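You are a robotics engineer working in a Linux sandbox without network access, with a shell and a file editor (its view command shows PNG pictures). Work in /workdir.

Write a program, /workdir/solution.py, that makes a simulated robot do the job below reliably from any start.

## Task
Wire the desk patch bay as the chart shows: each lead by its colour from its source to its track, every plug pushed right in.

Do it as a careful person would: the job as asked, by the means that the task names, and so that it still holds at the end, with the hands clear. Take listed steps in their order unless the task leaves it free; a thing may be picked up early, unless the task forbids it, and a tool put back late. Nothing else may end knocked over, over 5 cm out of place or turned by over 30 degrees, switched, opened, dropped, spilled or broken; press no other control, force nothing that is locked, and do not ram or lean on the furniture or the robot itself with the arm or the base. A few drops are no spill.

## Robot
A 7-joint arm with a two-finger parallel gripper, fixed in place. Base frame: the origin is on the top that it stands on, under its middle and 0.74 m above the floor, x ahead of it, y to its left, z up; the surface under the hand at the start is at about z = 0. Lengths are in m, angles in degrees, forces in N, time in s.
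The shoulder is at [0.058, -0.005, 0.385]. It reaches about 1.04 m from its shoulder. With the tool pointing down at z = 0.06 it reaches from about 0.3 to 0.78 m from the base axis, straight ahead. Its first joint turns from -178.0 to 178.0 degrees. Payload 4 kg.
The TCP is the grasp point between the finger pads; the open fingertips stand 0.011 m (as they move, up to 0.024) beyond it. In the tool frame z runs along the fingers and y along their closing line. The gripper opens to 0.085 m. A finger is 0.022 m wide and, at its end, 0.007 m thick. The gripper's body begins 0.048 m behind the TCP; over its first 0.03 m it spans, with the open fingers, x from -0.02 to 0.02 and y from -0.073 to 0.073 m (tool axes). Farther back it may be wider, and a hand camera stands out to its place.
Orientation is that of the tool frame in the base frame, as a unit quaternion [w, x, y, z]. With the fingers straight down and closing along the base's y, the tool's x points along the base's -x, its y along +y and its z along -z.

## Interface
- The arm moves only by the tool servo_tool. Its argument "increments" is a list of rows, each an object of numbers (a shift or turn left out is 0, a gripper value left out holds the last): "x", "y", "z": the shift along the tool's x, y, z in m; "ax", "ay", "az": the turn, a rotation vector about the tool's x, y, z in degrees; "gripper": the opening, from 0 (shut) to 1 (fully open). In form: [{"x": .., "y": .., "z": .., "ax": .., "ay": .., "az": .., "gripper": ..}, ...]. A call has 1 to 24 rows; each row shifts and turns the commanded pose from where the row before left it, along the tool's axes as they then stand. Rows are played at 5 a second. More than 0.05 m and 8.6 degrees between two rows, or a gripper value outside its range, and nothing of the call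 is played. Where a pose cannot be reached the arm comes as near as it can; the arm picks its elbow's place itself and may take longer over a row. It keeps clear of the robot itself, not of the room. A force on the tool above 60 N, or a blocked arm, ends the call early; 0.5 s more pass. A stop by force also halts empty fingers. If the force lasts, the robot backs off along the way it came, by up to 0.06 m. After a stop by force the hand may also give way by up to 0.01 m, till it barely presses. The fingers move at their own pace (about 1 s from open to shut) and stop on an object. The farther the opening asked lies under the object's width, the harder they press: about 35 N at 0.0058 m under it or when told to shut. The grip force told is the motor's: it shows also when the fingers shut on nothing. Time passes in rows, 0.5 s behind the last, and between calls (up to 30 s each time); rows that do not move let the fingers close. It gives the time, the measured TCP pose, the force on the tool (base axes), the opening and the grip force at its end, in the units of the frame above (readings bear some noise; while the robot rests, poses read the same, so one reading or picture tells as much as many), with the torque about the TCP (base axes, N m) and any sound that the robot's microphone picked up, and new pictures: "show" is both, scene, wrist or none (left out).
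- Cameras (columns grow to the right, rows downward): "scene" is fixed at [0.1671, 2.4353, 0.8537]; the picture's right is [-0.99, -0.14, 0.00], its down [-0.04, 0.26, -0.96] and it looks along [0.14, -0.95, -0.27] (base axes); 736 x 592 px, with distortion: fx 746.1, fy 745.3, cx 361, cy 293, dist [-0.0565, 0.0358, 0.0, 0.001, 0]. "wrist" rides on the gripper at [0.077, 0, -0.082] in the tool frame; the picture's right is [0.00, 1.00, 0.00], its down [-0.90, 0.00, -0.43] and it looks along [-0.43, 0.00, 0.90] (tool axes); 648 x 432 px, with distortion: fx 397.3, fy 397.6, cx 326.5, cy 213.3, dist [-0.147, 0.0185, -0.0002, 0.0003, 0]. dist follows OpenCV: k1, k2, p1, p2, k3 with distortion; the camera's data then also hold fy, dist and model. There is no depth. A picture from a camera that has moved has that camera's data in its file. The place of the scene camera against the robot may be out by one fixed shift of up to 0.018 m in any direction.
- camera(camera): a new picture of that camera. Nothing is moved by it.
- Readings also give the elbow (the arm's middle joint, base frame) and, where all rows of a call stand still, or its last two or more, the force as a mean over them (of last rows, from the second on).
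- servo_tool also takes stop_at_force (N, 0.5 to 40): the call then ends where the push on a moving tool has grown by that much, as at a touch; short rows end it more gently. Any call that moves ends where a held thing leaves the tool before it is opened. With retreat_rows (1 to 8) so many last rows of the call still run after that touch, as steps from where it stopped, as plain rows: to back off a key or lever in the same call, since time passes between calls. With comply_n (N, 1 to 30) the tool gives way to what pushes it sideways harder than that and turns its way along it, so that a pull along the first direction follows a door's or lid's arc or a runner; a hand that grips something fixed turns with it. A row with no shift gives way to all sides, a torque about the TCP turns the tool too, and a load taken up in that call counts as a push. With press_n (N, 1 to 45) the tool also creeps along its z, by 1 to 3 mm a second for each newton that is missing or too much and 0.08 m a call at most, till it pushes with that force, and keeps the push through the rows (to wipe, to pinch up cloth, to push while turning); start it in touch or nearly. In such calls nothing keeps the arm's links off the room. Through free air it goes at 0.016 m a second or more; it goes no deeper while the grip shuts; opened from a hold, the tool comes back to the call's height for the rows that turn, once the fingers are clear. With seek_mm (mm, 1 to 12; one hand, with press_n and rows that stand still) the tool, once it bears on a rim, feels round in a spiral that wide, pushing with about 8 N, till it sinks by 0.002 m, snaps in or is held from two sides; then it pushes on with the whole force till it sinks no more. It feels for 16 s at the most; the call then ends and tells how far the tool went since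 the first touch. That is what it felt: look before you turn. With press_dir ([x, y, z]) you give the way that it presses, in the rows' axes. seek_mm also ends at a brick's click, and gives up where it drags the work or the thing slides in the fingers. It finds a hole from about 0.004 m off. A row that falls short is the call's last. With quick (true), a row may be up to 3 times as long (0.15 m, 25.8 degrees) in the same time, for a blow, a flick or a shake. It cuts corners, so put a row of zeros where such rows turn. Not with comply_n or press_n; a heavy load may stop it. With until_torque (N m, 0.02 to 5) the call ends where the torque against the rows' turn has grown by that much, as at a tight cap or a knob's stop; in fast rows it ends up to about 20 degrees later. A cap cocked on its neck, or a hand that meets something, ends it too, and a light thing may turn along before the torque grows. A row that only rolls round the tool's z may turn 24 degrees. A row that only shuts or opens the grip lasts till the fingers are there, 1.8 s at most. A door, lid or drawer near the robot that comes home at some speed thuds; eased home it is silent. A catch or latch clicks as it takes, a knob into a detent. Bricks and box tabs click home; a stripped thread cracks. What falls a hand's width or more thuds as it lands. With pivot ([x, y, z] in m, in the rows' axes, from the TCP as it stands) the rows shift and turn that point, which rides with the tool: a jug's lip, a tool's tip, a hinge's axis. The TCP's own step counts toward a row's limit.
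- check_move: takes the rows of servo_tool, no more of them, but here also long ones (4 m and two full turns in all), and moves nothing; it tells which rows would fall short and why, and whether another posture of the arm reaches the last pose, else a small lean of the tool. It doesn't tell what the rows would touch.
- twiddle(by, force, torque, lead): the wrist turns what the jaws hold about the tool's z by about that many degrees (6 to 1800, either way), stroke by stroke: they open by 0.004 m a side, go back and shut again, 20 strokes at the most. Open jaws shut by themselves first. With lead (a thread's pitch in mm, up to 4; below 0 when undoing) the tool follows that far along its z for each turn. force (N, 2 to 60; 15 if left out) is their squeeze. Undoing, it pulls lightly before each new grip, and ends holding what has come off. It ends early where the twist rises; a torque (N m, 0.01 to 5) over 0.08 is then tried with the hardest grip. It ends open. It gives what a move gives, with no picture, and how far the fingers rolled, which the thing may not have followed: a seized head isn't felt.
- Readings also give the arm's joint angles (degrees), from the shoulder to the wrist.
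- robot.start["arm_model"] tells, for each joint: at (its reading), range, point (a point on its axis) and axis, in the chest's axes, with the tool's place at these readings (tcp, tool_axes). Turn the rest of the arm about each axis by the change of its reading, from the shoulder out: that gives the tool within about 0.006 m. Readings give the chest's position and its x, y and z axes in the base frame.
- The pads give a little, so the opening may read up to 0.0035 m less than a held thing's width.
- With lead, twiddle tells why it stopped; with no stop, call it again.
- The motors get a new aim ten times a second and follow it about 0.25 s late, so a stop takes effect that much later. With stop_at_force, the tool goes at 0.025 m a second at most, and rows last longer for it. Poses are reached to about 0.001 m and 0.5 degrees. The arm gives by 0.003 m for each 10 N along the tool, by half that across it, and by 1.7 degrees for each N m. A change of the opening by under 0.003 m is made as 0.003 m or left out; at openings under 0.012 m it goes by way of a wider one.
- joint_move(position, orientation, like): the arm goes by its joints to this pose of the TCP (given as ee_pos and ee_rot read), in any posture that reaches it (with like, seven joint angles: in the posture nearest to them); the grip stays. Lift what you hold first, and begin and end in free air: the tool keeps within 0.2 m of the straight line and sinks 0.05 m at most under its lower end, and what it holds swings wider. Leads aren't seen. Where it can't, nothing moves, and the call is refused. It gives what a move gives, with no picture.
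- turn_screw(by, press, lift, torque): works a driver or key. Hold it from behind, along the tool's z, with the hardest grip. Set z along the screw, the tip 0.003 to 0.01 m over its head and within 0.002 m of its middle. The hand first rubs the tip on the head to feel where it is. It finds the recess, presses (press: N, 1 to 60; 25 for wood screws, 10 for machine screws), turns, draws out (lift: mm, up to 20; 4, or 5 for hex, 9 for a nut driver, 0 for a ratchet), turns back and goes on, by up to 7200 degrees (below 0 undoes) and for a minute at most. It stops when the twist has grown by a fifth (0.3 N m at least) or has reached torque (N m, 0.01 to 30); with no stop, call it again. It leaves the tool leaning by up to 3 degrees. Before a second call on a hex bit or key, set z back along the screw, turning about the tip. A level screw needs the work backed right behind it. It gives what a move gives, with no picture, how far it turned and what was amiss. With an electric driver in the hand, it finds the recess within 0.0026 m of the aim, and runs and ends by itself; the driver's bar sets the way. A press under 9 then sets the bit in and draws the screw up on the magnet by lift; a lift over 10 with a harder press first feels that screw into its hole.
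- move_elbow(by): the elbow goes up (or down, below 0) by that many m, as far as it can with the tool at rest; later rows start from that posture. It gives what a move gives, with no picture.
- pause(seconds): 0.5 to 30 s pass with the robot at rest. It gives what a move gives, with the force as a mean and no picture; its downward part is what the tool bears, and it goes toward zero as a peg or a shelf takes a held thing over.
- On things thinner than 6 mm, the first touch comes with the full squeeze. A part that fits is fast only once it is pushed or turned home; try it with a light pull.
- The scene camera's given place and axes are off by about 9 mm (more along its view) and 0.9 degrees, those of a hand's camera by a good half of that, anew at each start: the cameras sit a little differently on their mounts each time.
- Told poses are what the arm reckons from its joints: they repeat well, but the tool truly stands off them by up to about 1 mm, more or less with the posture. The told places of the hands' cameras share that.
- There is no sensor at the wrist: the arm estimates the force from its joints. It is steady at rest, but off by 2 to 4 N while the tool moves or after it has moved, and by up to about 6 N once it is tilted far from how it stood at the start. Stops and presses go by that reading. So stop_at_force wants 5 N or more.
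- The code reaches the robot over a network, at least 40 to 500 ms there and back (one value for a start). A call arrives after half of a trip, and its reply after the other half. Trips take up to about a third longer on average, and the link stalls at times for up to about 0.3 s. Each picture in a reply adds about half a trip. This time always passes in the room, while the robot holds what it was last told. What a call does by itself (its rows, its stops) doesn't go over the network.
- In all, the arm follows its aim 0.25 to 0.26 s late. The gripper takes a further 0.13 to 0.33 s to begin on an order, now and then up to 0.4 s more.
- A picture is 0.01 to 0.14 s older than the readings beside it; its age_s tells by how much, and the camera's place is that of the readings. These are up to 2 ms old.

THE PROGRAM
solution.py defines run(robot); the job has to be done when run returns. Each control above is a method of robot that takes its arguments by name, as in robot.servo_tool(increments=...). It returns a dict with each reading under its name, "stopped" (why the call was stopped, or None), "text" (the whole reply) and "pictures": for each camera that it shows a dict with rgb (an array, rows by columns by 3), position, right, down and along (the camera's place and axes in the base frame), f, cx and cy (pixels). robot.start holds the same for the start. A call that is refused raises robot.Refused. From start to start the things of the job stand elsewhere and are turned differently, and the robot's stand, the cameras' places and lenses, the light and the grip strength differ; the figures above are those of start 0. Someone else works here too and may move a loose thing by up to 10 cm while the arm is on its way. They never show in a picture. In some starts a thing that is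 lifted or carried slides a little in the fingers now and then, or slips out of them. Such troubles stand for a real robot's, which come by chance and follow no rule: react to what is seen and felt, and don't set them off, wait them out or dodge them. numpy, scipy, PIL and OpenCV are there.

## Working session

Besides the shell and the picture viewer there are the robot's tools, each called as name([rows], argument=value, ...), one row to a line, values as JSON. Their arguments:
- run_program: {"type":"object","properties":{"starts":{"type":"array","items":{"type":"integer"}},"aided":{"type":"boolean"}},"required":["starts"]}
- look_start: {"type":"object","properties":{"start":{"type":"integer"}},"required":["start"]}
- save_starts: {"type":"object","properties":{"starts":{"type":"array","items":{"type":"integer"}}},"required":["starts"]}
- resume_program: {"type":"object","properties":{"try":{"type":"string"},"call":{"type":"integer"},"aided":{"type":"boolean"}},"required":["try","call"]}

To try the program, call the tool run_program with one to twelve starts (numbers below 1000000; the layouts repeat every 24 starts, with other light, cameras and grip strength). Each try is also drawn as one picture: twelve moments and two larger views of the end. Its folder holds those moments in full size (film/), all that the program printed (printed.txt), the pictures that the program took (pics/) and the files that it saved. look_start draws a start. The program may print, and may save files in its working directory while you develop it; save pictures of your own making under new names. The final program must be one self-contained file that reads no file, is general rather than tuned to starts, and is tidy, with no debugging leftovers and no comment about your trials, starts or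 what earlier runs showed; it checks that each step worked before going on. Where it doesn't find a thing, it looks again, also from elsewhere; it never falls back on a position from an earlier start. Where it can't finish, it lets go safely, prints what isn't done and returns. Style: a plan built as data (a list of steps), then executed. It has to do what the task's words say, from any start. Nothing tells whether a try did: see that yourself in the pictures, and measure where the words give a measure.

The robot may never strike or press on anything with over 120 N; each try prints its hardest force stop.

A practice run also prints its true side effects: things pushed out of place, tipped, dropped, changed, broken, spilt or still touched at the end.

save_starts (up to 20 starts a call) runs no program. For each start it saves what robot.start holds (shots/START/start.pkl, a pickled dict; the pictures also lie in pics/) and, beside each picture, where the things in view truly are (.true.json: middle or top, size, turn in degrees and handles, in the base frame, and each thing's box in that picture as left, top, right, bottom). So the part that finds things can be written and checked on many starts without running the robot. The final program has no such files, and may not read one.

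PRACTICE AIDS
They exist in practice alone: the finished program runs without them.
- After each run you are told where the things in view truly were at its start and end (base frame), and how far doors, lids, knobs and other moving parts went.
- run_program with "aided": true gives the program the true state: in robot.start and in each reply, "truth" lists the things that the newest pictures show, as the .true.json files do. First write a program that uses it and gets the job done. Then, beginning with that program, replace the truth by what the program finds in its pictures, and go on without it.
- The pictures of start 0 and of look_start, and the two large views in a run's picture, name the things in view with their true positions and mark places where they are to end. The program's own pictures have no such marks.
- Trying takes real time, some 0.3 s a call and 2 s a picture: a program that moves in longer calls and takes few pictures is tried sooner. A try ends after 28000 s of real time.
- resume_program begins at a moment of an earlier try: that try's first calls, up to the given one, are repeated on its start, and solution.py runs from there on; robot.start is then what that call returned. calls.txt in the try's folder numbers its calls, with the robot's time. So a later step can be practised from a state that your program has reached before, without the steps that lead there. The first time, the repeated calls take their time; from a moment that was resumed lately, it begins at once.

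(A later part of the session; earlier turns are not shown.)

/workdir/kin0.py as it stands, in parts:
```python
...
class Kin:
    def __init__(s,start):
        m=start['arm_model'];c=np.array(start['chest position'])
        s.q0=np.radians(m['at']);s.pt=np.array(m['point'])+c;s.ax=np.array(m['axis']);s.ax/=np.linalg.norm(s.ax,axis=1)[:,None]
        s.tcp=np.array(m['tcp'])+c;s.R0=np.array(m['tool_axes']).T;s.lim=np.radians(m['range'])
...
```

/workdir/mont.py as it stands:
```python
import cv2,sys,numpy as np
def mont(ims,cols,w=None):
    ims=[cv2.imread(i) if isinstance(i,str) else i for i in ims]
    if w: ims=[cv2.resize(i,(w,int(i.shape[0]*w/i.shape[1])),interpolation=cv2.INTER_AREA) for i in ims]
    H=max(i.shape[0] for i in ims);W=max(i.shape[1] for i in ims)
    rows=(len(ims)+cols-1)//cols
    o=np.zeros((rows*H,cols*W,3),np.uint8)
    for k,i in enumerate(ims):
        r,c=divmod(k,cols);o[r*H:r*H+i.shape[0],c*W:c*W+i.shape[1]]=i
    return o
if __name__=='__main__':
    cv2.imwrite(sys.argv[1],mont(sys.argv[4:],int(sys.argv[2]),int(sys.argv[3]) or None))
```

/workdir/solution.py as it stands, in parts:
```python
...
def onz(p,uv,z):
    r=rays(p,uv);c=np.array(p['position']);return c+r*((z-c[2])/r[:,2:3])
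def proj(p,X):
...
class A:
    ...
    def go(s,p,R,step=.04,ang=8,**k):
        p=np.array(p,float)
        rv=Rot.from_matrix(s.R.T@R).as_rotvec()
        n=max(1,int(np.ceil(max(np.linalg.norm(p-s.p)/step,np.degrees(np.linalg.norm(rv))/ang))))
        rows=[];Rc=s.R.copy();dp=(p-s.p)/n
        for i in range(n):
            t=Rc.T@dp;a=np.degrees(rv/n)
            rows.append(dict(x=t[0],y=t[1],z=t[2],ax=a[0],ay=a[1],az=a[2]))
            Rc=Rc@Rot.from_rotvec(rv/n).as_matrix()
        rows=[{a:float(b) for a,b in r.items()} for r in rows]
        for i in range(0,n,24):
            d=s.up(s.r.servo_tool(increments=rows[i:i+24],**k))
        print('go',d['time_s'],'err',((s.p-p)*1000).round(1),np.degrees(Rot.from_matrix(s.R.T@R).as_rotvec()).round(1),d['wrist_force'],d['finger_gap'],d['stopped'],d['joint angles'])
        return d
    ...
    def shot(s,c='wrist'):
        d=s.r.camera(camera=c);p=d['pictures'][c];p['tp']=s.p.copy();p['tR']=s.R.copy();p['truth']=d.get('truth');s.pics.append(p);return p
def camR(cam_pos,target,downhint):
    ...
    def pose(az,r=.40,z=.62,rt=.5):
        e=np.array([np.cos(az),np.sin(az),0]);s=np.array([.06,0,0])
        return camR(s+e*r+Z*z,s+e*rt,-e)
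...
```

View /workdir/v/a.png

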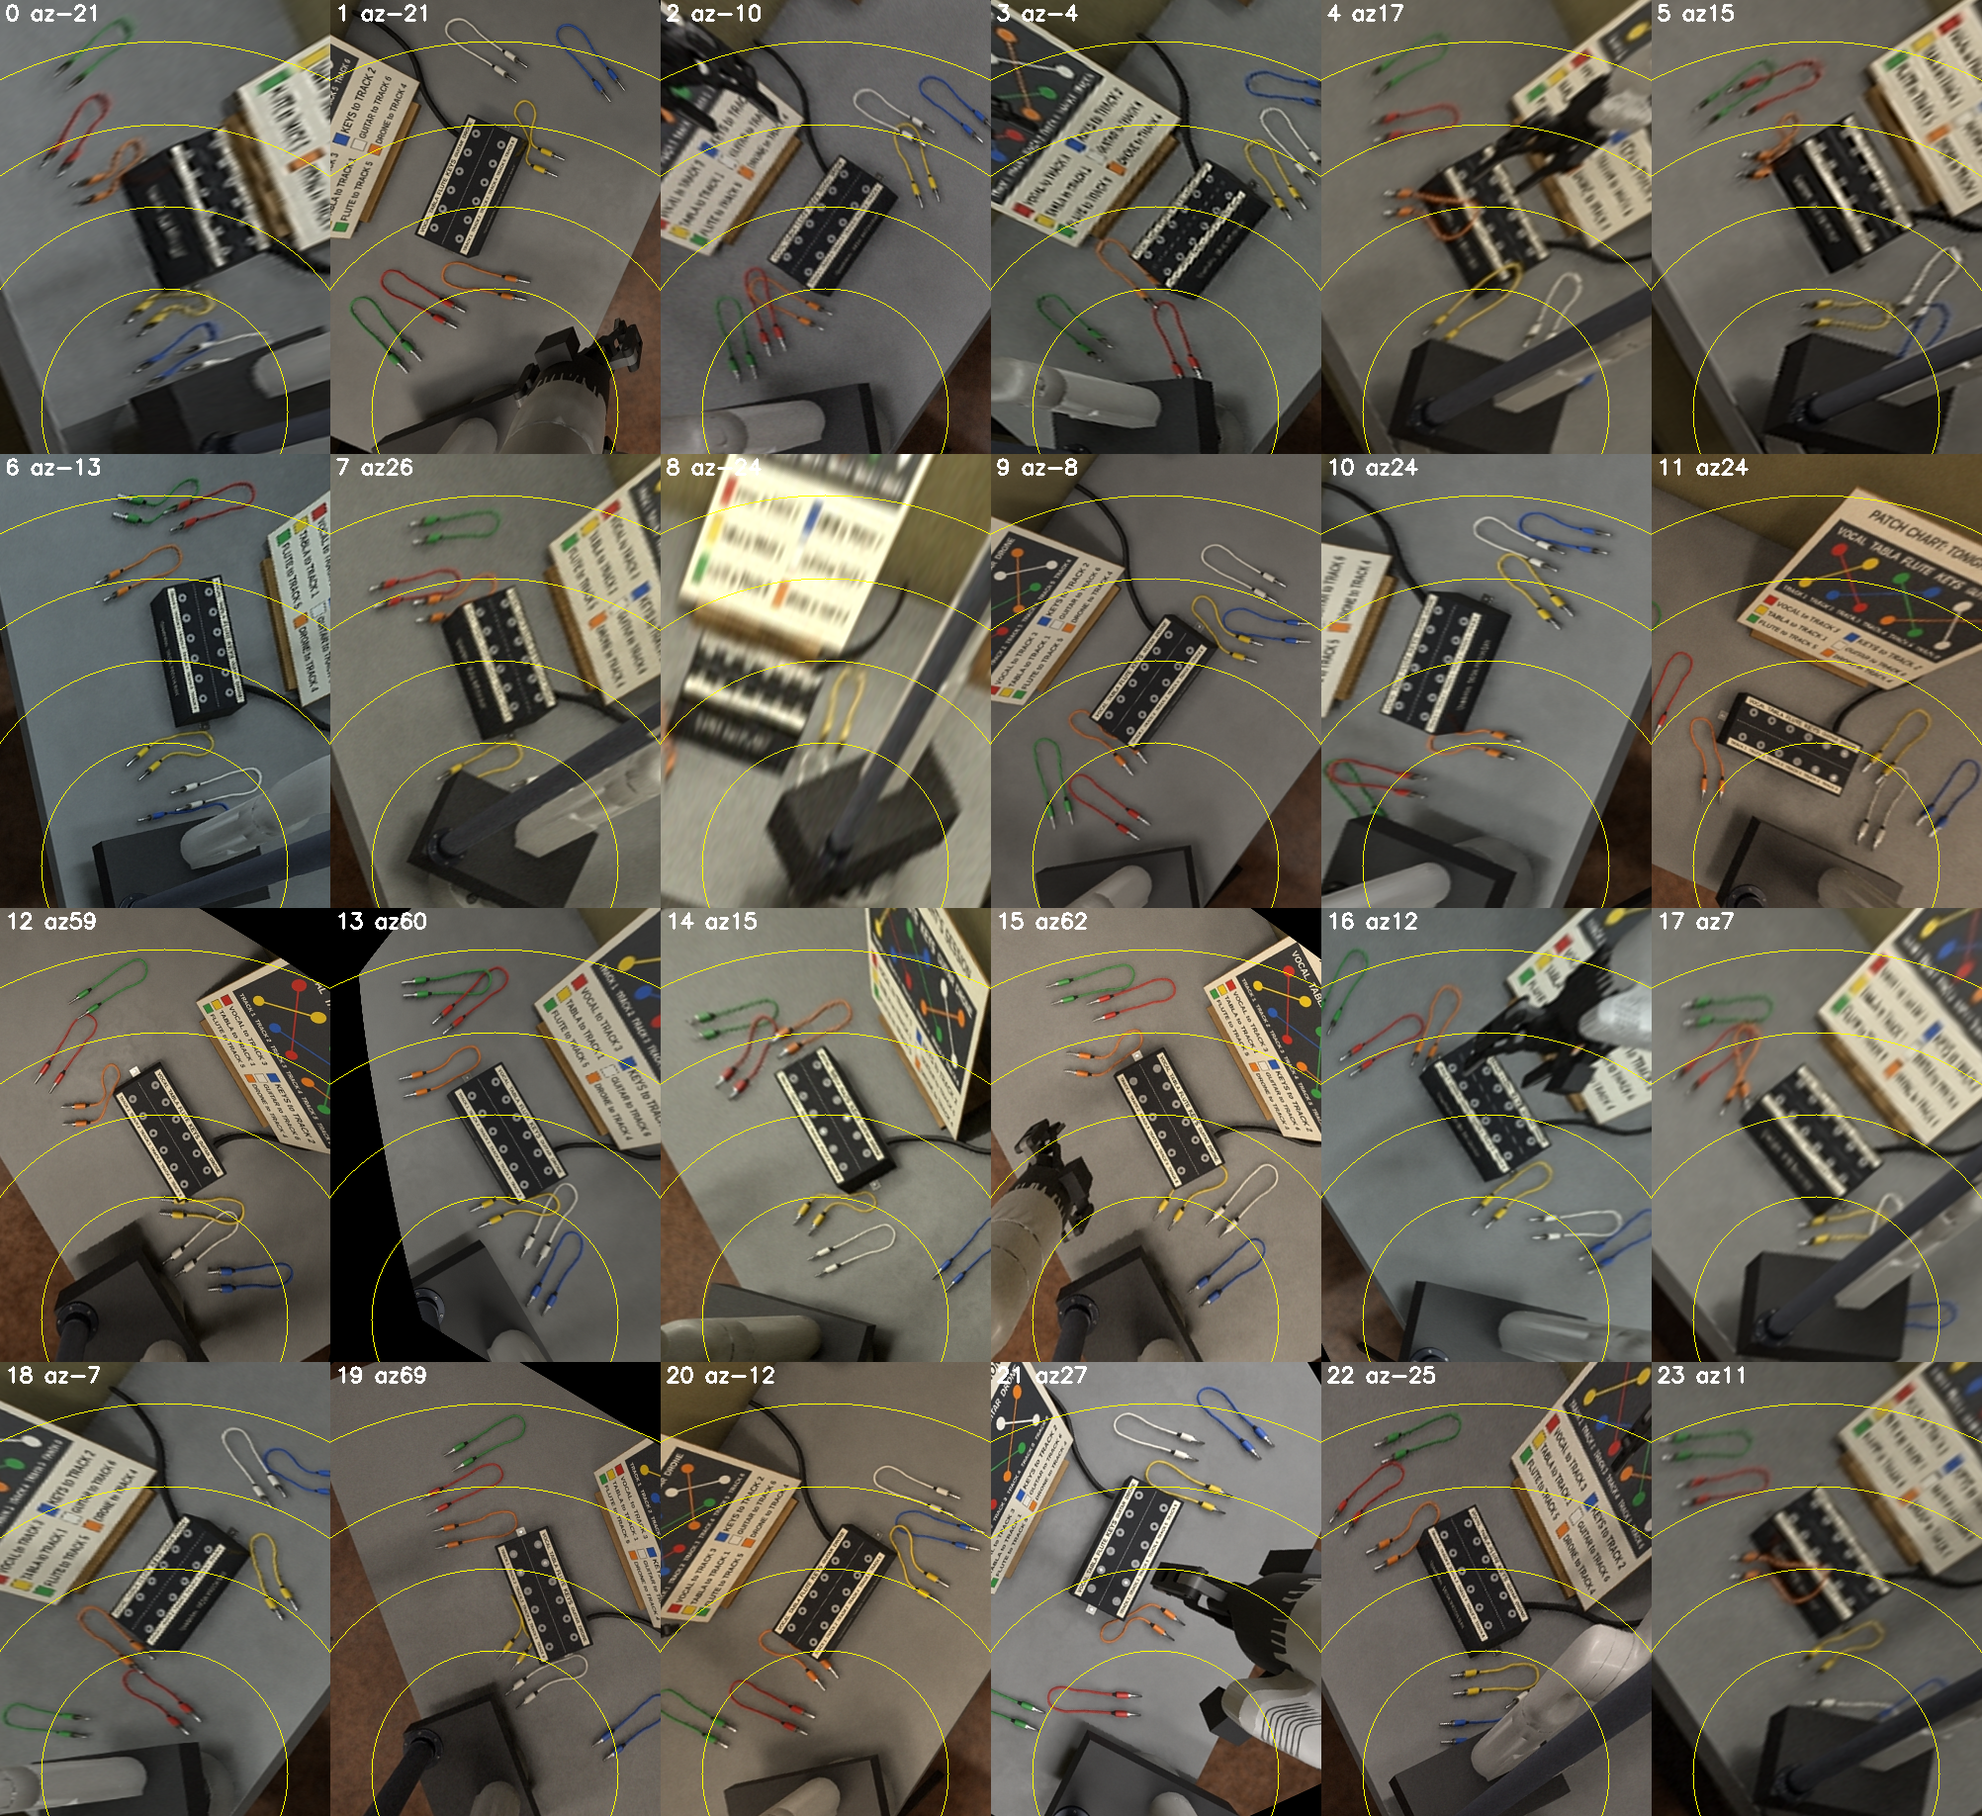

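```bash
mkdir -p /workdir/src; cd /workdir/src; cat > a_geom.py <<'E'
"""Wires the desk patch bay as its chart shows, with the hand camera alone."""
import itertools

import cv2
import numpy as np
from scipy import ndimage
from scipy.optimize import least_squares, linear_sum_assignment
from scipy.spatial.transform import Rotation

UP = np.array([0.0, 0.0, 1.0])


# ---------------------------------------------------------------- geometry

def unit(v):
    v = np.asarray(v, float)
    return v / np.maximum(np.linalg.norm(v, axis=-1, keepdims=True), 1e-12)


def flat(v):
    return np.asarray(v, float) * [1.0, 1.0, 0.0]


def heading(degrees):
    a = np.radians(degrees)
    return np.stack([np.cos(a), np.sin(a), np.zeros_like(a)], -1)


def bearing(v):
    return np.degrees(np.arctan2(v[..., 1], v[..., 0]))


def wrap(degrees):
    return (degrees + 180.0) % 360.0 - 180.0


def between(a, b):
    return np.degrees(np.arccos(np.clip(np.sum(unit(a) * unit(b), -1), -1.0, 1.0)))


def turn(axis, degrees):
    return Rotation.from_rotvec(unit(axis) * np.radians(degrees)).as_matrix()


def axes(z, x_hint):
    """Rotation matrices with the given z and with x as near to x_hint as it can be."""
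    z = unit(z)
    x = unit(x_hint - z * np.sum(z * x_hint, -1, keepdims=True))
    z = np.broadcast_to(z, x.shape)
    return np.stack([x, np.cross(z, x), z], -1)


class Pose:
    """A place p and axes R (as columns) in the base frame."""

    def __init__(self, p, R):
        self.p, self.R = np.asarray(p, float), np.asarray(R, float)

    def __matmul__(self, other):
        return Pose(self.p + self.R @ other.p, self.R @ other.R)

    def __add__(self, shift):
        return Pose(self.p + shift, self.R)

    def inverse(self):
        return Pose(-self.R.T @ self.p, self.R.T)

    def out(self, points):
        return np.asarray(points, float) @ self.R.T + self.p

    def into(self, points):
        return (np.asarray(points, float) - self.p) @ self.R

    def angle_to(self, other):
        return np.degrees(np.arccos(np.clip((np.sum(self.R * other.R) - 1) / 2, -1.0, 1.0)))

    def toward(self, other, step, angle):
        """Evenly spaced poses from here (left out) to other, at most step and angle apart."""
        count = int(max(1, np.ceil(np.linalg.norm(other.p - self.p) / step),
                        np.ceil(self.angle_to(other) / angle)))
        parts = np.arange(1, count + 1)[:, None] / count
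        spins = Rotation.from_rotvec(parts * Rotation.from_matrix(self.R.T @ other.R).as_rotvec())
        return [Pose(self.p + t * (other.p - self.p), self.R @ r)
                for t, r in zip(parts, spins.as_matrix())]


def along_path(poses, step, angle):
    """The poses of a path, its first included, filled in to the given spacing."""
    return [poses[0]] + [p for a, b in zip(poses, poses[1:]) for p in a.toward(b, step, angle)]


def stacked(poses):
    return np.array([q.p for q in poses]), np.array([q.R for q in poses])


class Box:
    def __init__(self, low, high, pose=None):
        low, high = np.array(low, float), np.array(high, float)
        self.middle, self.half = (low + high) / 2, np.abs(high - low) / 2
        self.pose = pose or Pose(np.zeros(3), np.eye(3))

    def distance(self, points):
        over = np.abs(self.pose.into(points) - self.middle) - self.half
        return np.linalg.norm(np.maximum(over, 0), axis=-1) + np.minimum(over.max(-1), 0)

    def edges(self, spacing):
        """Points along the twelve edges."""
        ticks = [np.linspace(-1, 1, int(np.ceil(2 * h / spacing)) + 1) for h in self.half]
        grid = np.array(list(itertools.product(*ticks)))
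        grid = grid[(np.abs(grid) == 1).sum(1) >= 2]
        return self.pose.out(self.middle + grid * self.half)

    def hides(self, eye, points):
        """Whether the box lies on the way from eye to each of the points."""
        start = self.pose.into(eye) - self.middle
        way = self.pose.into(points) - self.middle - start
        way = np.where(np.abs(way) < 1e-9, 1e-9, way)
        a, b = (-self.half - start) / way, (self.half - start) / way
        near, far = np.minimum(a, b).max(-1), np.maximum(a, b).min(-1)
        return (near < far) & (far > 0) & (near < 1)


# ---------------------------------------------------------------- pictures

class Lens:
    """The hand camera: its optics, and how it truly sits against its told place."""

    def __init__(self, picture, tool):
        self.focal = np.array([picture["f"], picture.get("fy", picture["f"])], float)
        self.centre = np.array([picture["cx"], picture["cy"]], float)
        self.dist = np.array(picture.get("dist", np.zeros(5)), float)
        self.size = np.array(picture["rgb"].shape[1::-1])
        self.told_mount = tool.inverse() @ self.told(picture)
        self.error = Pose(np.zeros(3), np.eye(3))

    @staticmethod
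    def told(picture):
        R = np.column_stack([picture["right"], picture["down"], picture["along"]])
        return Pose(picture["position"], Rotation.from_matrix(R).as_matrix())

    @property
    def mount(self):
        return self.told_mount @ self.error

    def pixels(self, points):
        """Pixels of points in the camera's frame; those behind or far aside land off the picture."""
        depth = np.maximum(points[..., 2], 1e-4)
        x, y = points[..., 0] / depth, points[..., 1] / depth
        r2 = x * x + y * y
        k1, k2, p1, p2, k3 = self.dist
        gain = 1 + r2 * (k1 + r2 * (k2 + r2 * k3))
        bent = np.stack([x * gain + 2 * p1 * x * y + p2 * (r2 + 2 * x * x),
                         y * gain + p1 * (r2 + 2 * y * y) + 2 * p2 * x * y], -1)
        return np.where(r2[..., None] < 3.0, bent * self.focal + self.centre, -1e3)

    def rays(self, pixels):
        """Directions in the camera's frame, scaled to a depth of one."""
        pixels = np.asarray(pixels, float)
        matrix = np.diag([*self.focal, 1.0])
        matrix[:2, 2] = self.centre
        xy = cv2.undistortPointsIter(pixels.reshape(-1, 1, 2), matrix, self.dist, None, None,
                                     (cv2.TERM_CRITERIA_COUNT, 20, 0)).reshape(pixels.shape)
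        return np.concatenate([xy, np.ones_like(xy[..., :1])], -1)

    def holds(self, pixels, border=0):
        return np.all((pixels >= border) & (pixels <= self.size - 1 - border), -1)


def sample(image, pixels):
    """The image's values at any array of pixels, interpolated."""
    pixels = np.asarray(pixels, np.float32)
    rows = pixels.reshape(-1, pixels.shape[-2] if pixels.ndim > 2 else 1, 2)
    parts = [cv2.remap(image, rows[i:i + 30000], None, cv2.INTER_LINEAR)
             for i in range(0, len(rows), 30000)]
    return np.concatenate(parts).reshape(pixels.shape[:-1] + image.shape[2:])


class View:
    """One picture of the hand camera."""

    def __init__(self, lens, picture, tool, gap):
        self.lens, self.tool, self.gap = lens, tool, gap
        self.told = lens.told(picture)
        self.rgb = np.asarray(picture["rgb"], np.float32)
        self.grey = self.rgb.mean(2)

    @property
    def camera(self):
        return self.told @ self.lens.error

    def pixels(self, points):
        return self.lens.pixels(self.camera.into(points))

    def rays(self, pixels):
        return self.lens.rays(pixels) @ self.camera.R.T

    def on_level(self, pixels, z):
        eye, rays = self.camera.p, self.rays(pixels)
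        return eye + rays * (z - eye[2]) / np.minimum(rays[..., 2:], -1e-3)


def level_grid(frame, xs, ys, z=0.0):
    """A grid of points in a frame's x-y plane, with rows along y."""
    x, y = np.meshgrid(xs, ys)
    return frame.out(np.stack([x, y, np.full_like(x, z)], -1))

E
cat > b_arm.py <<'E'

# ---------------------------------------------------------------- the robot

FULL_GAP = 0.085
PAD_HALF = 0.011
PAD_END = 0.025


class Halted(Exception):
    """A step did not work; it may be tried again."""


def hand_boxes(gap):
    """The hand's shape in the tool frame at an opening, the two pads first."""
    g = gap / 2
    end = PAD_END - 0.057 * (1 - np.sqrt(1 - ((g - 0.006) / 0.057) ** 2))
    back = end - PAD_END
    sides = [((-PAD_HALF, g, end - 0.037), (PAD_HALF, g + 0.007, end)),
             ((-0.009, g + 0.007, end - 0.04), (0.009, g + 0.013, end - 0.006)),
             ((-0.015, g, back - 0.036), (0.015, g + 0.031, back - 0.013)),
             ((-0.019, g, -0.078), (0.019, 0.062 + g / 4, back - 0.036))]
    boxes = [Box(np.multiply(low, (1, s, 1)), np.multiply(high, (1, s, 1)))
             for low, high in sides for s in (1, -1)]
    camera = Pose((0.082, 0, -0.099), turn((0, 1, 0), -25.5))
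    return boxes + [Box((-0.019, -0.043, -0.1), (0.019, 0.043, -0.048)),
                    Box((-0.056, -0.018, -0.121), (-0.03, 0.018, -0.082)),
                    Box((-0.014, -0.02, -0.014), (0.014, 0.02, 0.014), camera),
                    Box((-0.06, -0.008, -0.005), (0, 0.008, 0.005), camera),
                    Box((0.03, -0.05, -0.166), (0.079, 0.05, -0.141)),
                    Box((-0.038, -0.026, -0.26), (0.038, 0.026, -0.1)),
                    Box((-0.026, -0.038, -0.26), (0.026, 0.038, -0.1)),
                    Box((-0.046, -0.046, -0.355), (0.046, 0.046, -0.26))]


class Joints:
    """A close model of the arm: a ball joint, an elbow and another ball joint."""

    SWIVELS = np.arange(-60.0, 61.0, 10.0)

    def __init__(self, start):
        model = start["arm_model"]
        points = np.array(model["point"]) + start["chest position"]
        tcp = np.array(model["tcp"]) + start["chest position"]
        self.shoulder = np.append(points[0, :2], points[1, 2])
        self.upper, self.lower, self.hand = (
            np.linalg.norm(a - b) for a, b in
            ((points[3], points[1]), (points[5], points[3]), (tcp, points[5])))
        self.low, self.high = np.array(model["range"], float).T

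    def solve(self, p, R):
        """Joint angles by pose, elbow swivel and wrist flip, and the reach to spare by pose."""
        span = p - self.hand * R[:, :, 2] - self.shoulder
        length = np.linalg.norm(span, axis=1)
        spare = self.upper + self.lower - length
        line = unit(span)
        length = np.clip(length, self.upper - self.lower + 1e-3, self.upper + self.lower - 1e-4)
        ahead = (self.upper ** 2 - self.lower ** 2 + length ** 2) / (2 * length)
        above = unit(UP - line * line[:, 2:])
        swivel = np.radians(self.SWIVELS)[None, :, None]
        aside = above[:, None] * np.cos(swivel) + np.cross(line, above)[:, None] * np.sin(swivel)
        elbow = (line * ahead[:, None])[:, None] + aside * np.sqrt(
            self.upper ** 2 - ahead ** 2)[:, None, None]
        upper, lower = unit(elbow), unit((line * length[:, None])[:, None] - elbow)
        hinge = unit(np.cross(upper, lower))
        lean = np.where(np.sum(flat(upper) * np.cross(hinge, UP), -1) < 0, -1.0, 1.0)
        q1 = bearing(upper * lean[..., None])
        q2 = lean * between(upper, UP)
        pivot = heading(q1 + 90)
        q3 = np.degrees(np.arctan2(np.sum(np.cross(hinge, pivot) * upper, -1),
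                                   np.sum(hinge * pivot, -1)))
        forearm = np.stack([np.cross(hinge, lower), hinge, lower], -2)
        wrist = forearm @ (R * [-1.0, -1.0, 1.0])[:, None]
        q5 = -np.degrees(np.arctan2(wrist[..., 1, 2], wrist[..., 0, 2]))
        q6 = np.degrees(np.arccos(np.clip(wrist[..., 2, 2], -1, 1)))
        q7 = -np.degrees(np.arctan2(wrist[..., 2, 1], -wrist[..., 2, 0]))
        arm = [q1, q2, q3, between(upper, lower)]
        return np.stack([np.stack(arm + [q5, q6, q7], -1),
                         np.stack(arm + [wrap(q5 + 180), -q6, wrap(q7 + 180)], -1)], 2), spare

    def ease(self, p, R):
        """How comfortably each pose is reached, in degrees to spare; below zero it is not."""
        q, spare = self.solve(p, R)
        slack = np.minimum(q - self.low, self.high - q)[..., 0, [1, 3, 5]].min(-1)
        slack = (slack - np.maximum(np.abs(self.SWIVELS) - 30, 0) / 3).max(1)
        return np.minimum(slack - 3, (spare - 0.008) * 1000)

    def postures(self, path):
        """Postures at a path's first pose from which the joints can follow it, the best first."""
        q, _ = self.solve(*stacked(along_path(path, 0.03, 8)))
        q = q.reshape(len(q), -1, 7)
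        slack = np.minimum(q - self.low, self.high - q)
        swivel = np.repeat(np.abs(self.SWIVELS), 2)
        cost = (np.sum(np.maximum(1 - slack / [40, 20, 40, 15, 60, 20, 60], 0) ** 2, -1)
                + (swivel / 60) ** 2 / 2 + 100.0 * (slack.min(-1) < 0))
        total = cost[-1]
        for i in range(len(q) - 2, -1, -1):
            jump = np.abs(q[i][:, None] - q[i + 1][None])[..., 3:].max(-1)
            total = cost[i] + np.min(total + (jump / 45) ** 2 + 100.0 * (jump > 75), 1)
        order = [k for k in np.argsort(total + 3 * cost[0]) if total[k] < 100]
        firsts = {k % 2: k for k in reversed(order)}
        return [q[0, k] for k in sorted(firsts.values(), key=order.index)]


class Arm:
    """Moves the tool by poses in the base frame, and takes the hand camera's pictures."""

    def __init__(self, robot):
        self.robot = robot
        self.note(robot.start)
        self.joints = Joints(robot.start)
        self.lens = Lens(robot.start["pictures"]["wrist"], self.pose)

    def note(self, reply):
        w, x, y, z = reply["ee_rot"]
        self.pose = Pose(reply["ee_pos"], Rotation.from_quat([x, y, z, w]).as_matrix())
        self.gap = reply["finger_gap"]
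        self.force = np.array(reply.get("mean force", reply["wrist_force"]), float)
        self.angles = np.array(reply["joint angles"], float)
        return reply

    @staticmethod
    def rows(poses):
        rows = []
        for a, b in zip(poses, poses[1:]):
            step = a.inverse() @ b
            values = [*step.p, *Rotation.from_matrix(step.R).as_rotvec(degrees=True)]
            rows.append(dict(zip(("x", "y", "z", "ax", "ay", "az"), map(float, values))))
        return rows

    def servo(self, rows, **options):
        return self.note(self.robot.servo_tool(increments=rows, **options))

    def follow(self, path, step=0.04, angle=8.0, **options):
        """Goes through the poses; returns why it was stopped, or None."""
        rows = self.rows(along_path([self.pose, *path], step, angle))
        for i in range(0, len(rows), 24):
            stopped = self.servo(rows[i:i + 24], **options)["stopped"]
            if stopped:
                return stopped
        return None

    def can_follow(self, path):
        rows = self.rows(along_path([self.pose, *path], 0.5, 90))
        return "every row is in reach" in self.robot.check_move(increments=rows[:24])["text"]

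    def swing(self, pose, posture):
        """Goes by the joints to a pose in a posture."""
        x, y, z, w = Rotation.from_matrix(pose.R).as_quat().tolist()
        like = np.clip(posture, self.joints.low, self.joints.high).tolist()
        try:
            self.note(self.robot.joint_move(position=pose.p.tolist(), orientation=[w, x, y, z],
                                            like=like))
        except self.robot.Refused:
            return False
        return True

    def open_to(self, gap):
        return self.servo([{"gripper": float(np.clip(gap / FULL_GAP, 0, 1))}])

    def look(self, wait=1):
        reply = self.servo([{"x": 0.0}] * wait, show="wrist")
        return View(self.lens, reply["pictures"]["wrist"], self.pose, self.gap)

    def aimed(self, eye, target, up):
        """The tool's pose that puts the camera at eye, on target, with up at the picture's top."""
        down, left, along = axes(np.subtract(target, eye), -np.asarray(up, float)).T
        return Pose(eye, np.column_stack([-left, down, along])) @ self.lens.mount.inverse()

E
cat > c_bay.py <<'E'

# ---------------------------------------------------------------- the patch bay

BAY_HEIGHT = 0.045
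PITCH = 0.048
ROW_GAP = 0.064
RING = 0.0088
TRACK, SOURCE = 0, 1
SOCKETS = np.array([[((column - 2.5) * PITCH, (row - 0.5) * ROW_GAP, 0.0) for column in range(6)]
                    for row in (TRACK, SOURCE)])


def level_frame(origin, degrees):
    return Pose(origin, axes(UP, heading(degrees)))


def find_rings(view):
    """Places where a bright ring on a dark ground lies at the bay's height."""
    below = view.on_level(view.lens.centre, BAY_HEIGHT)
    ticks = np.arange(-0.5, 0.5, 0.0015)
    grid = level_grid(level_frame(below, 0.0), ticks, ticks)
    shade = np.log(sample(view.grey, view.pixels(grid)) + 10)

    def around(radius):
        return np.array([ndimage.shift(shade, offset[:2] * radius / 0.0015, order=1, mode="nearest")
                         for offset in heading(np.arange(0.0, 360.0, 30.0))])

    score = np.sort(around(0.006), 0)[1] - np.sort(around(0.0118), 0)[-4]
    score = cv2.GaussianBlur(score, (0, 0), 0.8)
    return grid[(score > 0.3) & (score == ndimage.maximum_filter(score, 11))]


def find_bay(view):
    """The bay's frame if the picture shows its sockets (it may be turned end for end), or None."""
    rings = find_rings(view)
    model = SOCKETS.reshape(-1, 3)
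    best, most = None, 7
    for a, b in itertools.combinations(rings, 2):
        columns = round(np.linalg.norm(b - a) / PITCH)
        if not 2 <= columns <= 5 or abs(np.linalg.norm(b - a) / columns / PITCH - 1) > 0.06:
            continue
        R = axes(UP, b - a)
        for first in SOCKETS[:, :6 - columns].reshape(-1, 3):
            frame = Pose((a + b) / 2 - R @ (first + [columns * PITCH / 2, 0, 0]), R)
            misses = np.linalg.norm(frame.out(model)[:, None] - rings, axis=2).min(1)
            hit = (misses < 0.009).reshape(2, 6)
            score = hit.sum() - misses[hit.ravel()].mean() * 50
            if hit[:, 0].any() and hit[:, 5].any() and score > most:
                best, most = frame, score
    return best


def ring_centre(view, frame, place, search):
    """The pixel of the middle of the ring near a place in the bay's frame, or None."""
    ticks = np.arange(-search - 0.013, search + 0.0131, 0.0005)
    spot = Pose(frame.out(place), frame.R)
    pixels = view.pixels(level_grid(spot, ticks, ticks))
    patch = np.log(sample(view.grey, pixels) + 10)
    radii = np.hypot(*np.mgrid[-24:25, -24:25]) * 0.0005
    template = ((radii < RING) & (radii > 0.002)).astype(np.float32)
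    match = cv2.matchTemplate(patch, template, cv2.TM_CCOEFF_NORMED)
    _, quality, _, (i, j) = cv2.minMaxLoc(match)
    if not quality > 0.55:
        return None
    centre = np.array([ticks[i + 24], ticks[j + 24], 0.0])
    spokes = heading(np.arange(0.0, 360.0, 10.0))
    reach = np.arange(0.0055, 0.012, 0.0002)
    for _ in range(2):
        pixels = view.pixels(spot.out(centre + spokes[:, None] * reach[:, None]))
        profile = sample(view.grey, pixels)
        inner, outer = profile[:, :6].mean(1), profile[:, -6:].mean(1)
        share = (profile - outer[:, None]) / np.maximum(inner - outer, 1)[:, None]
        radius = reach[0] + 0.0002 * np.clip(share, 0, 1).sum(1)
        good = (inner > 1.4 * outer + 3) & view.lens.holds(pixels).all(1)
        terms = np.column_stack([spokes[:, :2], np.ones(len(spokes))])
        for limit in (0.001, 0.0005, 0.0004):
            if good.sum() < 24:
                return None
            fit = np.linalg.lstsq(terms[good], radius[good], rcond=None)[0]
            good &= np.abs(terms @ fit - radius) < limit
        centre[:2] += fit[:2]
    return view.pixels(spot.out(centre)) if abs(fit[2] - RING) < 0.001 else None


def calibrate(lens, views, frame):
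    """Fits the bay's frame and the camera's seat to the rings; returns the frame and the count."""
    count = 0
    for search in (0.016, 0.004):
        seen = [(view.told, place, ring_centre(view, frame, place, search))
                for view in views for place in SOCKETS.reshape(-1, 3)]
        seen = [s for s in seen if s[2] is not None]
        if len(seen) < 6:
            break
        (eyes, turns), places = stacked([s[0] for s in seen]), np.array([s[1] for s in seen])
        pixels = np.array([s[2] for s in seen])

        def parts(v):
            return level_frame(v[:3], v[3]), Pose(v[4:7], Rotation.from_rotvec(v[7:]).as_matrix())

        def misfit(v):
            bay, error = parts(v)
            told = np.einsum("ni,nij->nj", bay.out(places) - eyes, turns)
            return np.concatenate([(lens.pixels(error.into(told)) - pixels).ravel(), v[4:7] / 0.02,
                                   v[7:] / 0.03, [(v[2] - BAY_HEIGHT) / 0.002]])

        guess = np.concatenate([frame.p, [bearing(frame.R[:, 0])], np.zeros(6)])
        fit = least_squares(misfit, least_squares(misfit, guess, x_scale="jac").x, loss="soft_l1",
                            f_scale=0.7, x_scale="jac")
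        frame, lens.error = parts(fit.x)
        count = int(np.sum(np.linalg.norm(fit.fun[:-7].reshape(-1, 2), axis=1) < 2))
    return frame, count


def facing_front(frame, views):
    """The frame with the tracks in front. Their label repeats itself from socket to socket."""
    step, repeat = 0.0005, {}
    for side in (-1, 1):
        grid = level_grid(frame, np.arange(-0.14, 0.14, step), side * np.arange(0.047, 0.056, step))
        scores = []
        for view in views:
            pixels = view.pixels(grid)
            if view.lens.holds(pixels).all():
                strip = np.log(sample(view.grey, pixels) + 10)
                strip -= cv2.blur(strip, (31, 1))
                scores.append(max(np.corrcoef(strip[:, :-n].ravel(), strip[:, n:].ravel())[0, 1]
                                  for n in range(int(0.045 / step), int(0.051 / step))))
        repeat[side] = np.mean(scores) if scores else 0.0
    return frame if repeat[-1] >= repeat[1] else Pose(frame.p, turn(UP, 180) @ frame.R)

E
cd ..; cat > build.sh <<'E'
#!/bin/bash
# usage: build.sh [extra files]  -> solution.py
cat src/[a-y]_*.py > core.py
cat core.py "$@" > solution.py
python3 -m py_compile solution.py
E
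chmod +x build.sh; ./build.sh; cat > t3.py <<'E'
from core import *
import pickle,time
s=pickle.load(open('shots/13/start.pkl','rb'))
class R: start=s
a=Arm(R)
q,sp=a.joints.solve(*stacked([a.pose]));print(a.angles);print(q[0,:,0].round(0)[2:11:2])
print(a.joints.ease(*stacked([a.pose])),a.joints.postures([a.pose,a.pose+UP*.1]))
P=pickle.load(open('runs/007_start13/pics.pkl','rb'))
V=[View(a.lens,p,Pose(p['tp'],p['tR']),.085) for p in P]
t=time.time();f=find_bay(V[0]);print(f.p,bearing(f.R[:,0]),time.time()-t)
f,n=calibrate(a.lens,V,f);print(f.p,bearing(f.R[:,0]),n,a.lens.error.p,time.time()-t, a.lens.mount.p)
print(bearing(facing_front(f,V).R[:,0]))
P=pickle.load(open('runs/010_start0/pics.pkl','rb'))
a.lens.error=Pose(np.zeros(3),np.eye(3))
for p in P:
    v=View(a.lens,p,Pose(p['tp'],p['tR']),.085);f=find_bay(v);print(len(find_rings(v)),f and (f.p,bearing(f.R[:,0])))
E
python3 t3.py
```

```text
[  3.5  33.  -35.3  86.9  20.1  66.5 137.4]
[[  61.   41.   62.   88.  -37.   74. -174.]
 [  48.   32.   36.   88.  -20.   67.  171.]
 [  25.   28.   -0.   88.   -0.   64.  154.]
 [   3.   32.  -36.   88.   20.   67.  137.]
 [ -10.   41.  -62.   88.   37.   74.  123.]]
[50.1889248] [array([ -4.56086531,  35.9835511 , -50.08744519,  87.85015983,
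        28.7118257 ,  69.73491344, 129.65465047]), array([ 60.71401761,  40.86769158,  62.30775775,  87.85015983,
       142.93726288, -74.0086486 ,   6.16360856])]
[0.31079417 0.37937904 0.045     ] 90.0 0.34519267082214355
[0.30951642 0.38026328 0.04512587] 90.08333312910159 46 [-0.00202483  0.00110996 -0.01491468] 0.595771312713623 [ 0.08211022 -0.0019951  -0.0929407 ]
-89.91666687089842
10 None
16 (array([ 0.48341442, -0.21143108,  0.045     ]), np.float64(179.39690880561946))
0 None
```

```bash
cd /workdir; cat >> t3.py <<'E'
from mont import mont
f=find_bay(V[0]);f,n=calibrate(a.lens,V,f);o=[]
for v in V:
    for pl in SOCKETS.reshape(-1,3):
        t=np.arange(-.016,.016,.0004);im=sample(v.rgb,v.pixels(level_grid(Pose(f.out(pl),f.R),t,t)))[...,::-1].astype(np.uint8).copy()
        if ring_centre(v,f,pl,.004) is None: cv2.circle(im,(5,5),4,(0,0,255),-1)
        o.append(im)
cv2.imwrite('v/a.png',mont(o,12))
E
python3 t3.py >/dev/null
```

```text
(no output)
```

View /workdir/v/a.png

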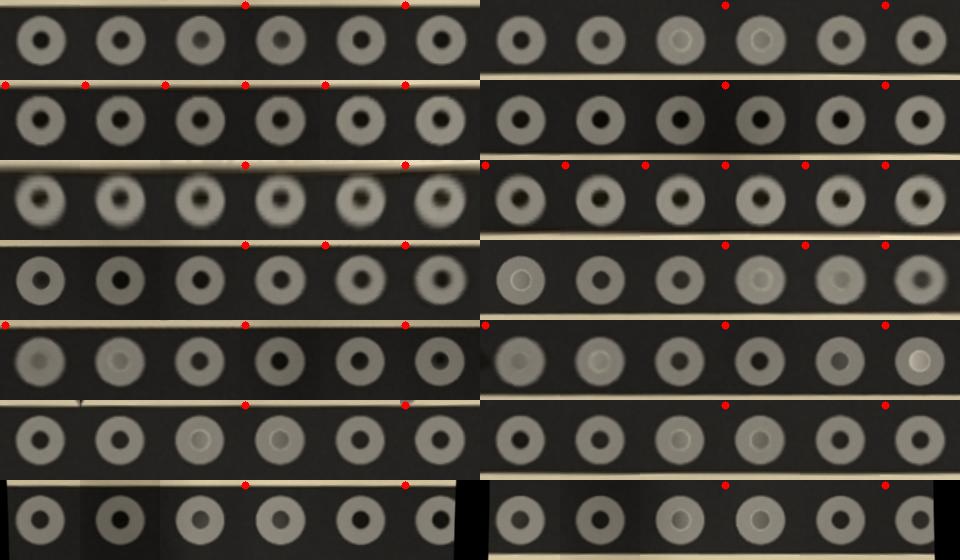

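```bash
cd /workdir; sed -i 's/^RING = 0.0088/RING = 0.0097/; s/reach = np.arange(0.0055, 0.012, 0.0002)/reach = np.arange(0.0058, 0.0136, 0.0002)/; s/around(0.0118)/around(0.0125)/; s/around(0.006), 0/around(0.0065), 0/' src/c_bay.py
cat > src/g_room.py <<'E'

# ---------------------------------------------------------------- free room and routes

PLATE = Box((-0.15, -0.17, 0.06), (0.15, 0.17, 0.1))


class Room:
    """What the hand has to keep clear of."""

    def __init__(self, arm):
        self.arm = arm
        shoulder = arm.joints.shoulder
        self.column = Box(shoulder * [1, 1, 0] - [0.05, 0.05, 0], shoulder + [0.05, 0.05, 0.06])
        self.solids = {}
        self.outlines = {}

    def outline(self, gap):
        key = round(gap, 3)
        if key not in self.outlines:
            boxes = hand_boxes(key)
            self.outlines[key] = [np.concatenate([box.edges(0.012) for box in part])
                                  for part in (boxes[:4], boxes[4:])]
        return self.outlines[key]

    def clearance(self, p, R, gap):
        """By pose: the room round the fingers (the table left out), and round the rest of the hand."""
        result = []
        for k, outline in enumerate(self.outline(gap)):
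            points = outline @ R.transpose(0, 2, 1) + p[:, None]
            least = points[..., 2].min(1) if k else np.full(len(p), 1.0)
            for solid in (PLATE, self.column, *self.solids.values()):
                least = np.minimum(least, solid.distance(points).min(1))
            result.append(least)
        return result

    def passable(self, path, gap, margin):
        p, R = stacked(along_path(path, 0.025, 8))
        if self.arm.joints.ease(p, R)[1:].min() < 0:
            return False
        room = np.minimum(np.minimum(*self.clearance(p, R, gap)), p[:, 2] - PAD_END)
        return bool(np.all(room >= min(margin, room[0] - 0.002, room[-1] - 0.002)))

    def raised(self, pose, height):
        """The pose lifted to a height, and drawn in or out to where the arm reaches it well."""
        joints = self.arm.joints
        pose = pose + UP * max(height - pose.p[2], 0.0)
        wrist = pose.p - joints.hand * pose.R[:, 2] - joints.shoulder
        near, far = (np.sqrt(max(r ** 2 - wrist[2] ** 2, 0.03)) for r in (0.36, 0.67))
        out = np.linalg.norm(wrist[:2])
        return pose + unit(flat(wrist)) * (np.clip(out, near, far) - out)

    def arc(self, start, goal, long_way):
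        """Poses from start to goal that carry the wrist round the robot and turn the hand evenly."""
        joints = self.arm.joints

        def parts(pose):
            wrist = pose.p - joints.hand * pose.R[:, 2] - joints.shoulder
            R = turn(UP, -bearing(wrist)) @ pose.R
            tilt = unit(np.cross(-UP, R[:, 2])) * between(-UP, R[:, 2])
            yaw = bearing(Rotation.from_rotvec(-tilt, degrees=True).apply(R[:, 0]))
            return np.array([bearing(wrist), yaw, *tilt, np.linalg.norm(wrist[:2]), wrist[2]])

        first = parts(start)
        change = parts(goal) - first
        change[:2] = wrap(change[:2])
        change[1] -= 360 * np.sign(change[1]) * long_way
        count = int(np.abs(change[:5]).max() // 25) + 1
        poses = []
        for v in first + np.arange(1, count + 1)[:, None] / count * change:
            R = (turn(UP, v[0]) @ Rotation.from_rotvec(v[2:5], degrees=True).as_matrix()
                 @ axes(-UP, heading(v[1])))
            wrist = joints.shoulder + heading(v[0]) * v[5] + UP * v[6]
            poses.append(Pose(wrist + joints.hand * R[:, 2], R))
        return poses

    def routes(self, start, goal, gap, heights=(0.0, 0.16, 0.27, 0.4)):
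        for long_way in (False, True):
            for height in heights:
                a, b = (self.raised(q, height) if height else q for q in (start, goal))
                path = [start, a, *self.arc(a, b, long_way), goal]
                if self.passable(path, gap, 0.025):
                    yield path[1:]
                    break

    def travel(self, goal, then=(), **options):
        """Goes to goal in a posture from which the poses in then can be followed."""
        arm = self.arm
        for posture in [None, *arm.joints.postures([self.raised(goal, 0.4), goal, *then])]:
            if posture is not None and not self.take_posture(goal, posture):
                continue
            for route in self.routes(arm.pose, goal, arm.gap, **options):
                if arm.can_follow([*route, *then]):
                    arm.follow(route)
                    if np.linalg.norm(arm.pose.p - goal.p) < 0.02 and arm.pose.angle_to(goal) < 4:
                        return True
        return False

    def take_posture(self, goal, posture):
        """Rises, and changes the posture high above the table."""
        arm = self.arm
        perch = self.raised(goal, 0.4)
        rise = self.raised(arm.pose, 0.4)
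        for path in ([arm.pose, rise], [arm.pose, arm.pose + UP * 0.08, rise]):
            if self.passable(path, arm.gap, 0.02):
                arm.follow(path[1:])
                return arm.swing(perch, posture)
        return False

    def viewpoints(self, target, distances, elevations, rolls=(0.0,), gap=FULL_GAP):
        """Free and reachable tool poses that look at target, with their ease."""
        poses = []
        for distance, elevation, side, roll in itertools.product(
                distances, np.radians(elevations), np.arange(0.0, 360.0, 30.0), rolls):
            way = heading(side) * np.cos(elevation) + UP * np.sin(elevation)
            poses.append(self.arm.aimed(target + way * distance, target,
                                        turn(way, roll) @ -heading(side)))
        p, R = stacked(poses)
        ease = self.arm.joints.ease(p, R)
        keep = np.flatnonzero((ease > 5) & (p[:, 2] > 0.07) & (R[:, 2, 2] < -0.3))
        room = np.minimum(*self.clearance(p[keep], R[keep], gap))
        return [(poses[k], ease[k]) for k in keep[room > 0.03]]

E
cat > exp3.py <<'E'
import pickle,time
LOG=open('log.txt','w')
def log(*a): print(*a,file=LOG,flush=True)
np.set_printoptions(precision=4,suppress=True,linewidth=150)
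VIEWS=[]
_look=Arm.look
def look(self,*a,**k):
    v=_look(self,*a,**k);VIEWS.append(v);return v
Arm.look=look
_note=Arm.note
def note(self,r):
    self.reply=r
    if 'truth' in r and r['truth']: self.truth=r['truth']
    if r['stopped']: log('STOP',r['stopped'])
    return _note(self,r)
Arm.note=note
def dump():
    pickle.dump([dict(told=(v.told.p,v.told.R),tool=(v.tool.p,v.tool.R),gap=v.gap,rgb=v.rgb.astype(np.uint8)) for v in VIEWS],open('views.pkl','wb'))
def survey(arm,room):
    sh=arm.joints.shoulder*[1,1,0]
    az0=bearing(arm.pose.p-sh)
    frame=None
    for d in (-25*np.sign(az0),25*np.sign(az0),0):
        e=heading(az0+d)
        ok=room.travel(arm.aimed(sh+e*.38+UP*.62,sh+e*.44,e))
        v=arm.look();frame=find_bay(v);log('survey',ok,arm.angles,frame and frame.p)
        if frame: break
    room.solids['bay']=Box((-.16,-.07,-.045),(.16,.07,.03),frame)
    e=unit(flat(frame.p-sh));views=[v]
    for el,side,roll,d in [(88,0,0,.3),(60,60,0,.25),(60,-60,0,.25),(80,0,90,.25),(65,0,0,.25),(80,0,-90,.25)]:
        s=turn(UP,side)@-e;way=s*np.cos(np.radians(el))+UP*np.sin(np.radians(el))
        g=arm.aimed(frame.p+way*d,frame.p,turn(way,roll)@(e))
        ok=room.travel(g);log(ok,arm.angles)
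        if ok:views.append(arm.look())
    frame,n=calibrate(arm.lens,views,frame);frame=facing_front(frame,views)
    log('bay',frame.p,bearing(frame.R[:,0]),n,arm.lens.error.p,arm.lens.mount.p)
    return frame
E
cat > exp4.py <<'E'
def plugs(arm,name):
    arm.robot.camera(camera='scene');t=arm.robot.camera(camera='scene')['truth']
    return [x for x in t if x['name']==name+' plug']
def run(robot):
    arm=Arm(robot);room=Room(arm)
    bay=survey(arm,room)
    room.solids['bay']=Box((-.16,-.07,-.045),(.16,.07,.0),bay)
    for x in (-.12,.12):
        room.travel(arm.aimed(bay.out((x,-.05,.36)),bay.out((0,.25,.05)),bay.R[:,1]));arm.look()
    dump()
E
./build.sh exp3.py exp4.py
```

```text
(no output)
```

run_program(starts=[1], aided=true)

```text
start 1: the program ran to its end; ended at 55 s after 29 calls; force stops 0; side effects: none; picture: runs/011_start1/film.png
truly, at the start (base frame, m): red patch lead middle [0.409, 0.105, 0.003]; red plug middle [0.307, 0.046, 0.006], turned -49.0 degrees; red plug middle [0.336, 0.012, 0.006], turned -49.0 degrees; yellow patch lead middle [0.679, -0.316, 0.003]; yellow plug middle [0.565, -0.319, 0.006], turned -44.0 degrees; yellow plug middle [0.598, -0.35, 0.006], turned -44.0 degrees; green patch lead middle [0.368, 0.213, 0.003]; green plug middle [0.252, 0.19, 0.006], turned -67.0 degrees; green plug middle [0.269, 0.148, 0.006], turned -68.0 degrees; blue patch lead middle [0.818, -0.509, 0.003]; blue plug middle [0.701, -0.523, 0.006], turned -73.0 degrees; blue plug middle [0.714, -0.565, 0.006], turned -73.0 degrees; white patch lead middle [0.932, -0.267, 0.003]; white plug middle [0.824, -0.314, 0.006], turned -55.0 degrees; white plug middle [0.849, -0.351, 0.006], turned -55.0 degrees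; orange patch lead middle [0.384, -0.049, 0.003]
truly, at the end (base frame, m): red patch lead middle [0.409, 0.105, 0.003]; red plug middle [0.307, 0.046, 0.006], turned -49.0 degrees; red plug middle [0.336, 0.012, 0.006], turned -49.0 degrees; yellow patch lead middle [0.679, -0.316, 0.003]; green patch lead middle [0.368, 0.213, 0.003]; green plug middle [0.252, 0.19, 0.006], turned -67.0 degrees; green plug middle [0.269, 0.148, 0.006], turned -68.0 degrees; blue patch lead middle [0.818, -0.509, 0.003]; blue plug middle [0.701, -0.523, 0.006], turned -73.0 degrees; blue plug middle [0.714, -0.565, 0.006], turned -73.0 degrees; white patch lead middle [0.932, -0.267, 0.003]; white plug middle [0.824, -0.314, 0.006], turned -55.0 degrees; white plug middle [0.849, -0.351, 0.006], turned -55.0 degrees; orange patch lead middle [0.384, -0.049, 0.003]; orange plug middle [0.302, -0.133, 0.006], turned -33.0 degrees; orange plug middle [0.339, -0.158, 0.006], turned -33.0 degrees
```

```bash
cd /workdir; d=$(ls -d runs/*/ | tail -1); cat $d/log.txt; cd $d/pics; python3 ../../../mont.py ../../../v/a.png 3 560 $(ls *.png | grep -v ^000)
```

```text
survey True [ -5.  -18.6  20.4 109.3  14.4  58.1 -15.6] [ 0.5885 -0.1446  0.045 ]
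True [-10.4  25.1   6.3 119.1 -18.8   8.8  18.1]
True [-81.   59.6 -51.4 128.6   1.6 -15.3  30. ]
True [ 49.4  55.2  49.1 131.1 -14.4 -16.7 -15.2]
True [-49.8  46.4 -24.5  93.  -14.2  42.9 119.9]
False [-49.7  46.3 -24.5  93.1 -14.2  42.8 119.8]
True [ 39.   58.7  64.1  95.1 -32.7  47.5 -80.2]
bay [ 0.5868 -0.1473  0.0453] -44.90133699725662 68 [0.0033 0.0005 0.0027] [ 0.0756  0.0047 -0.0795]
```

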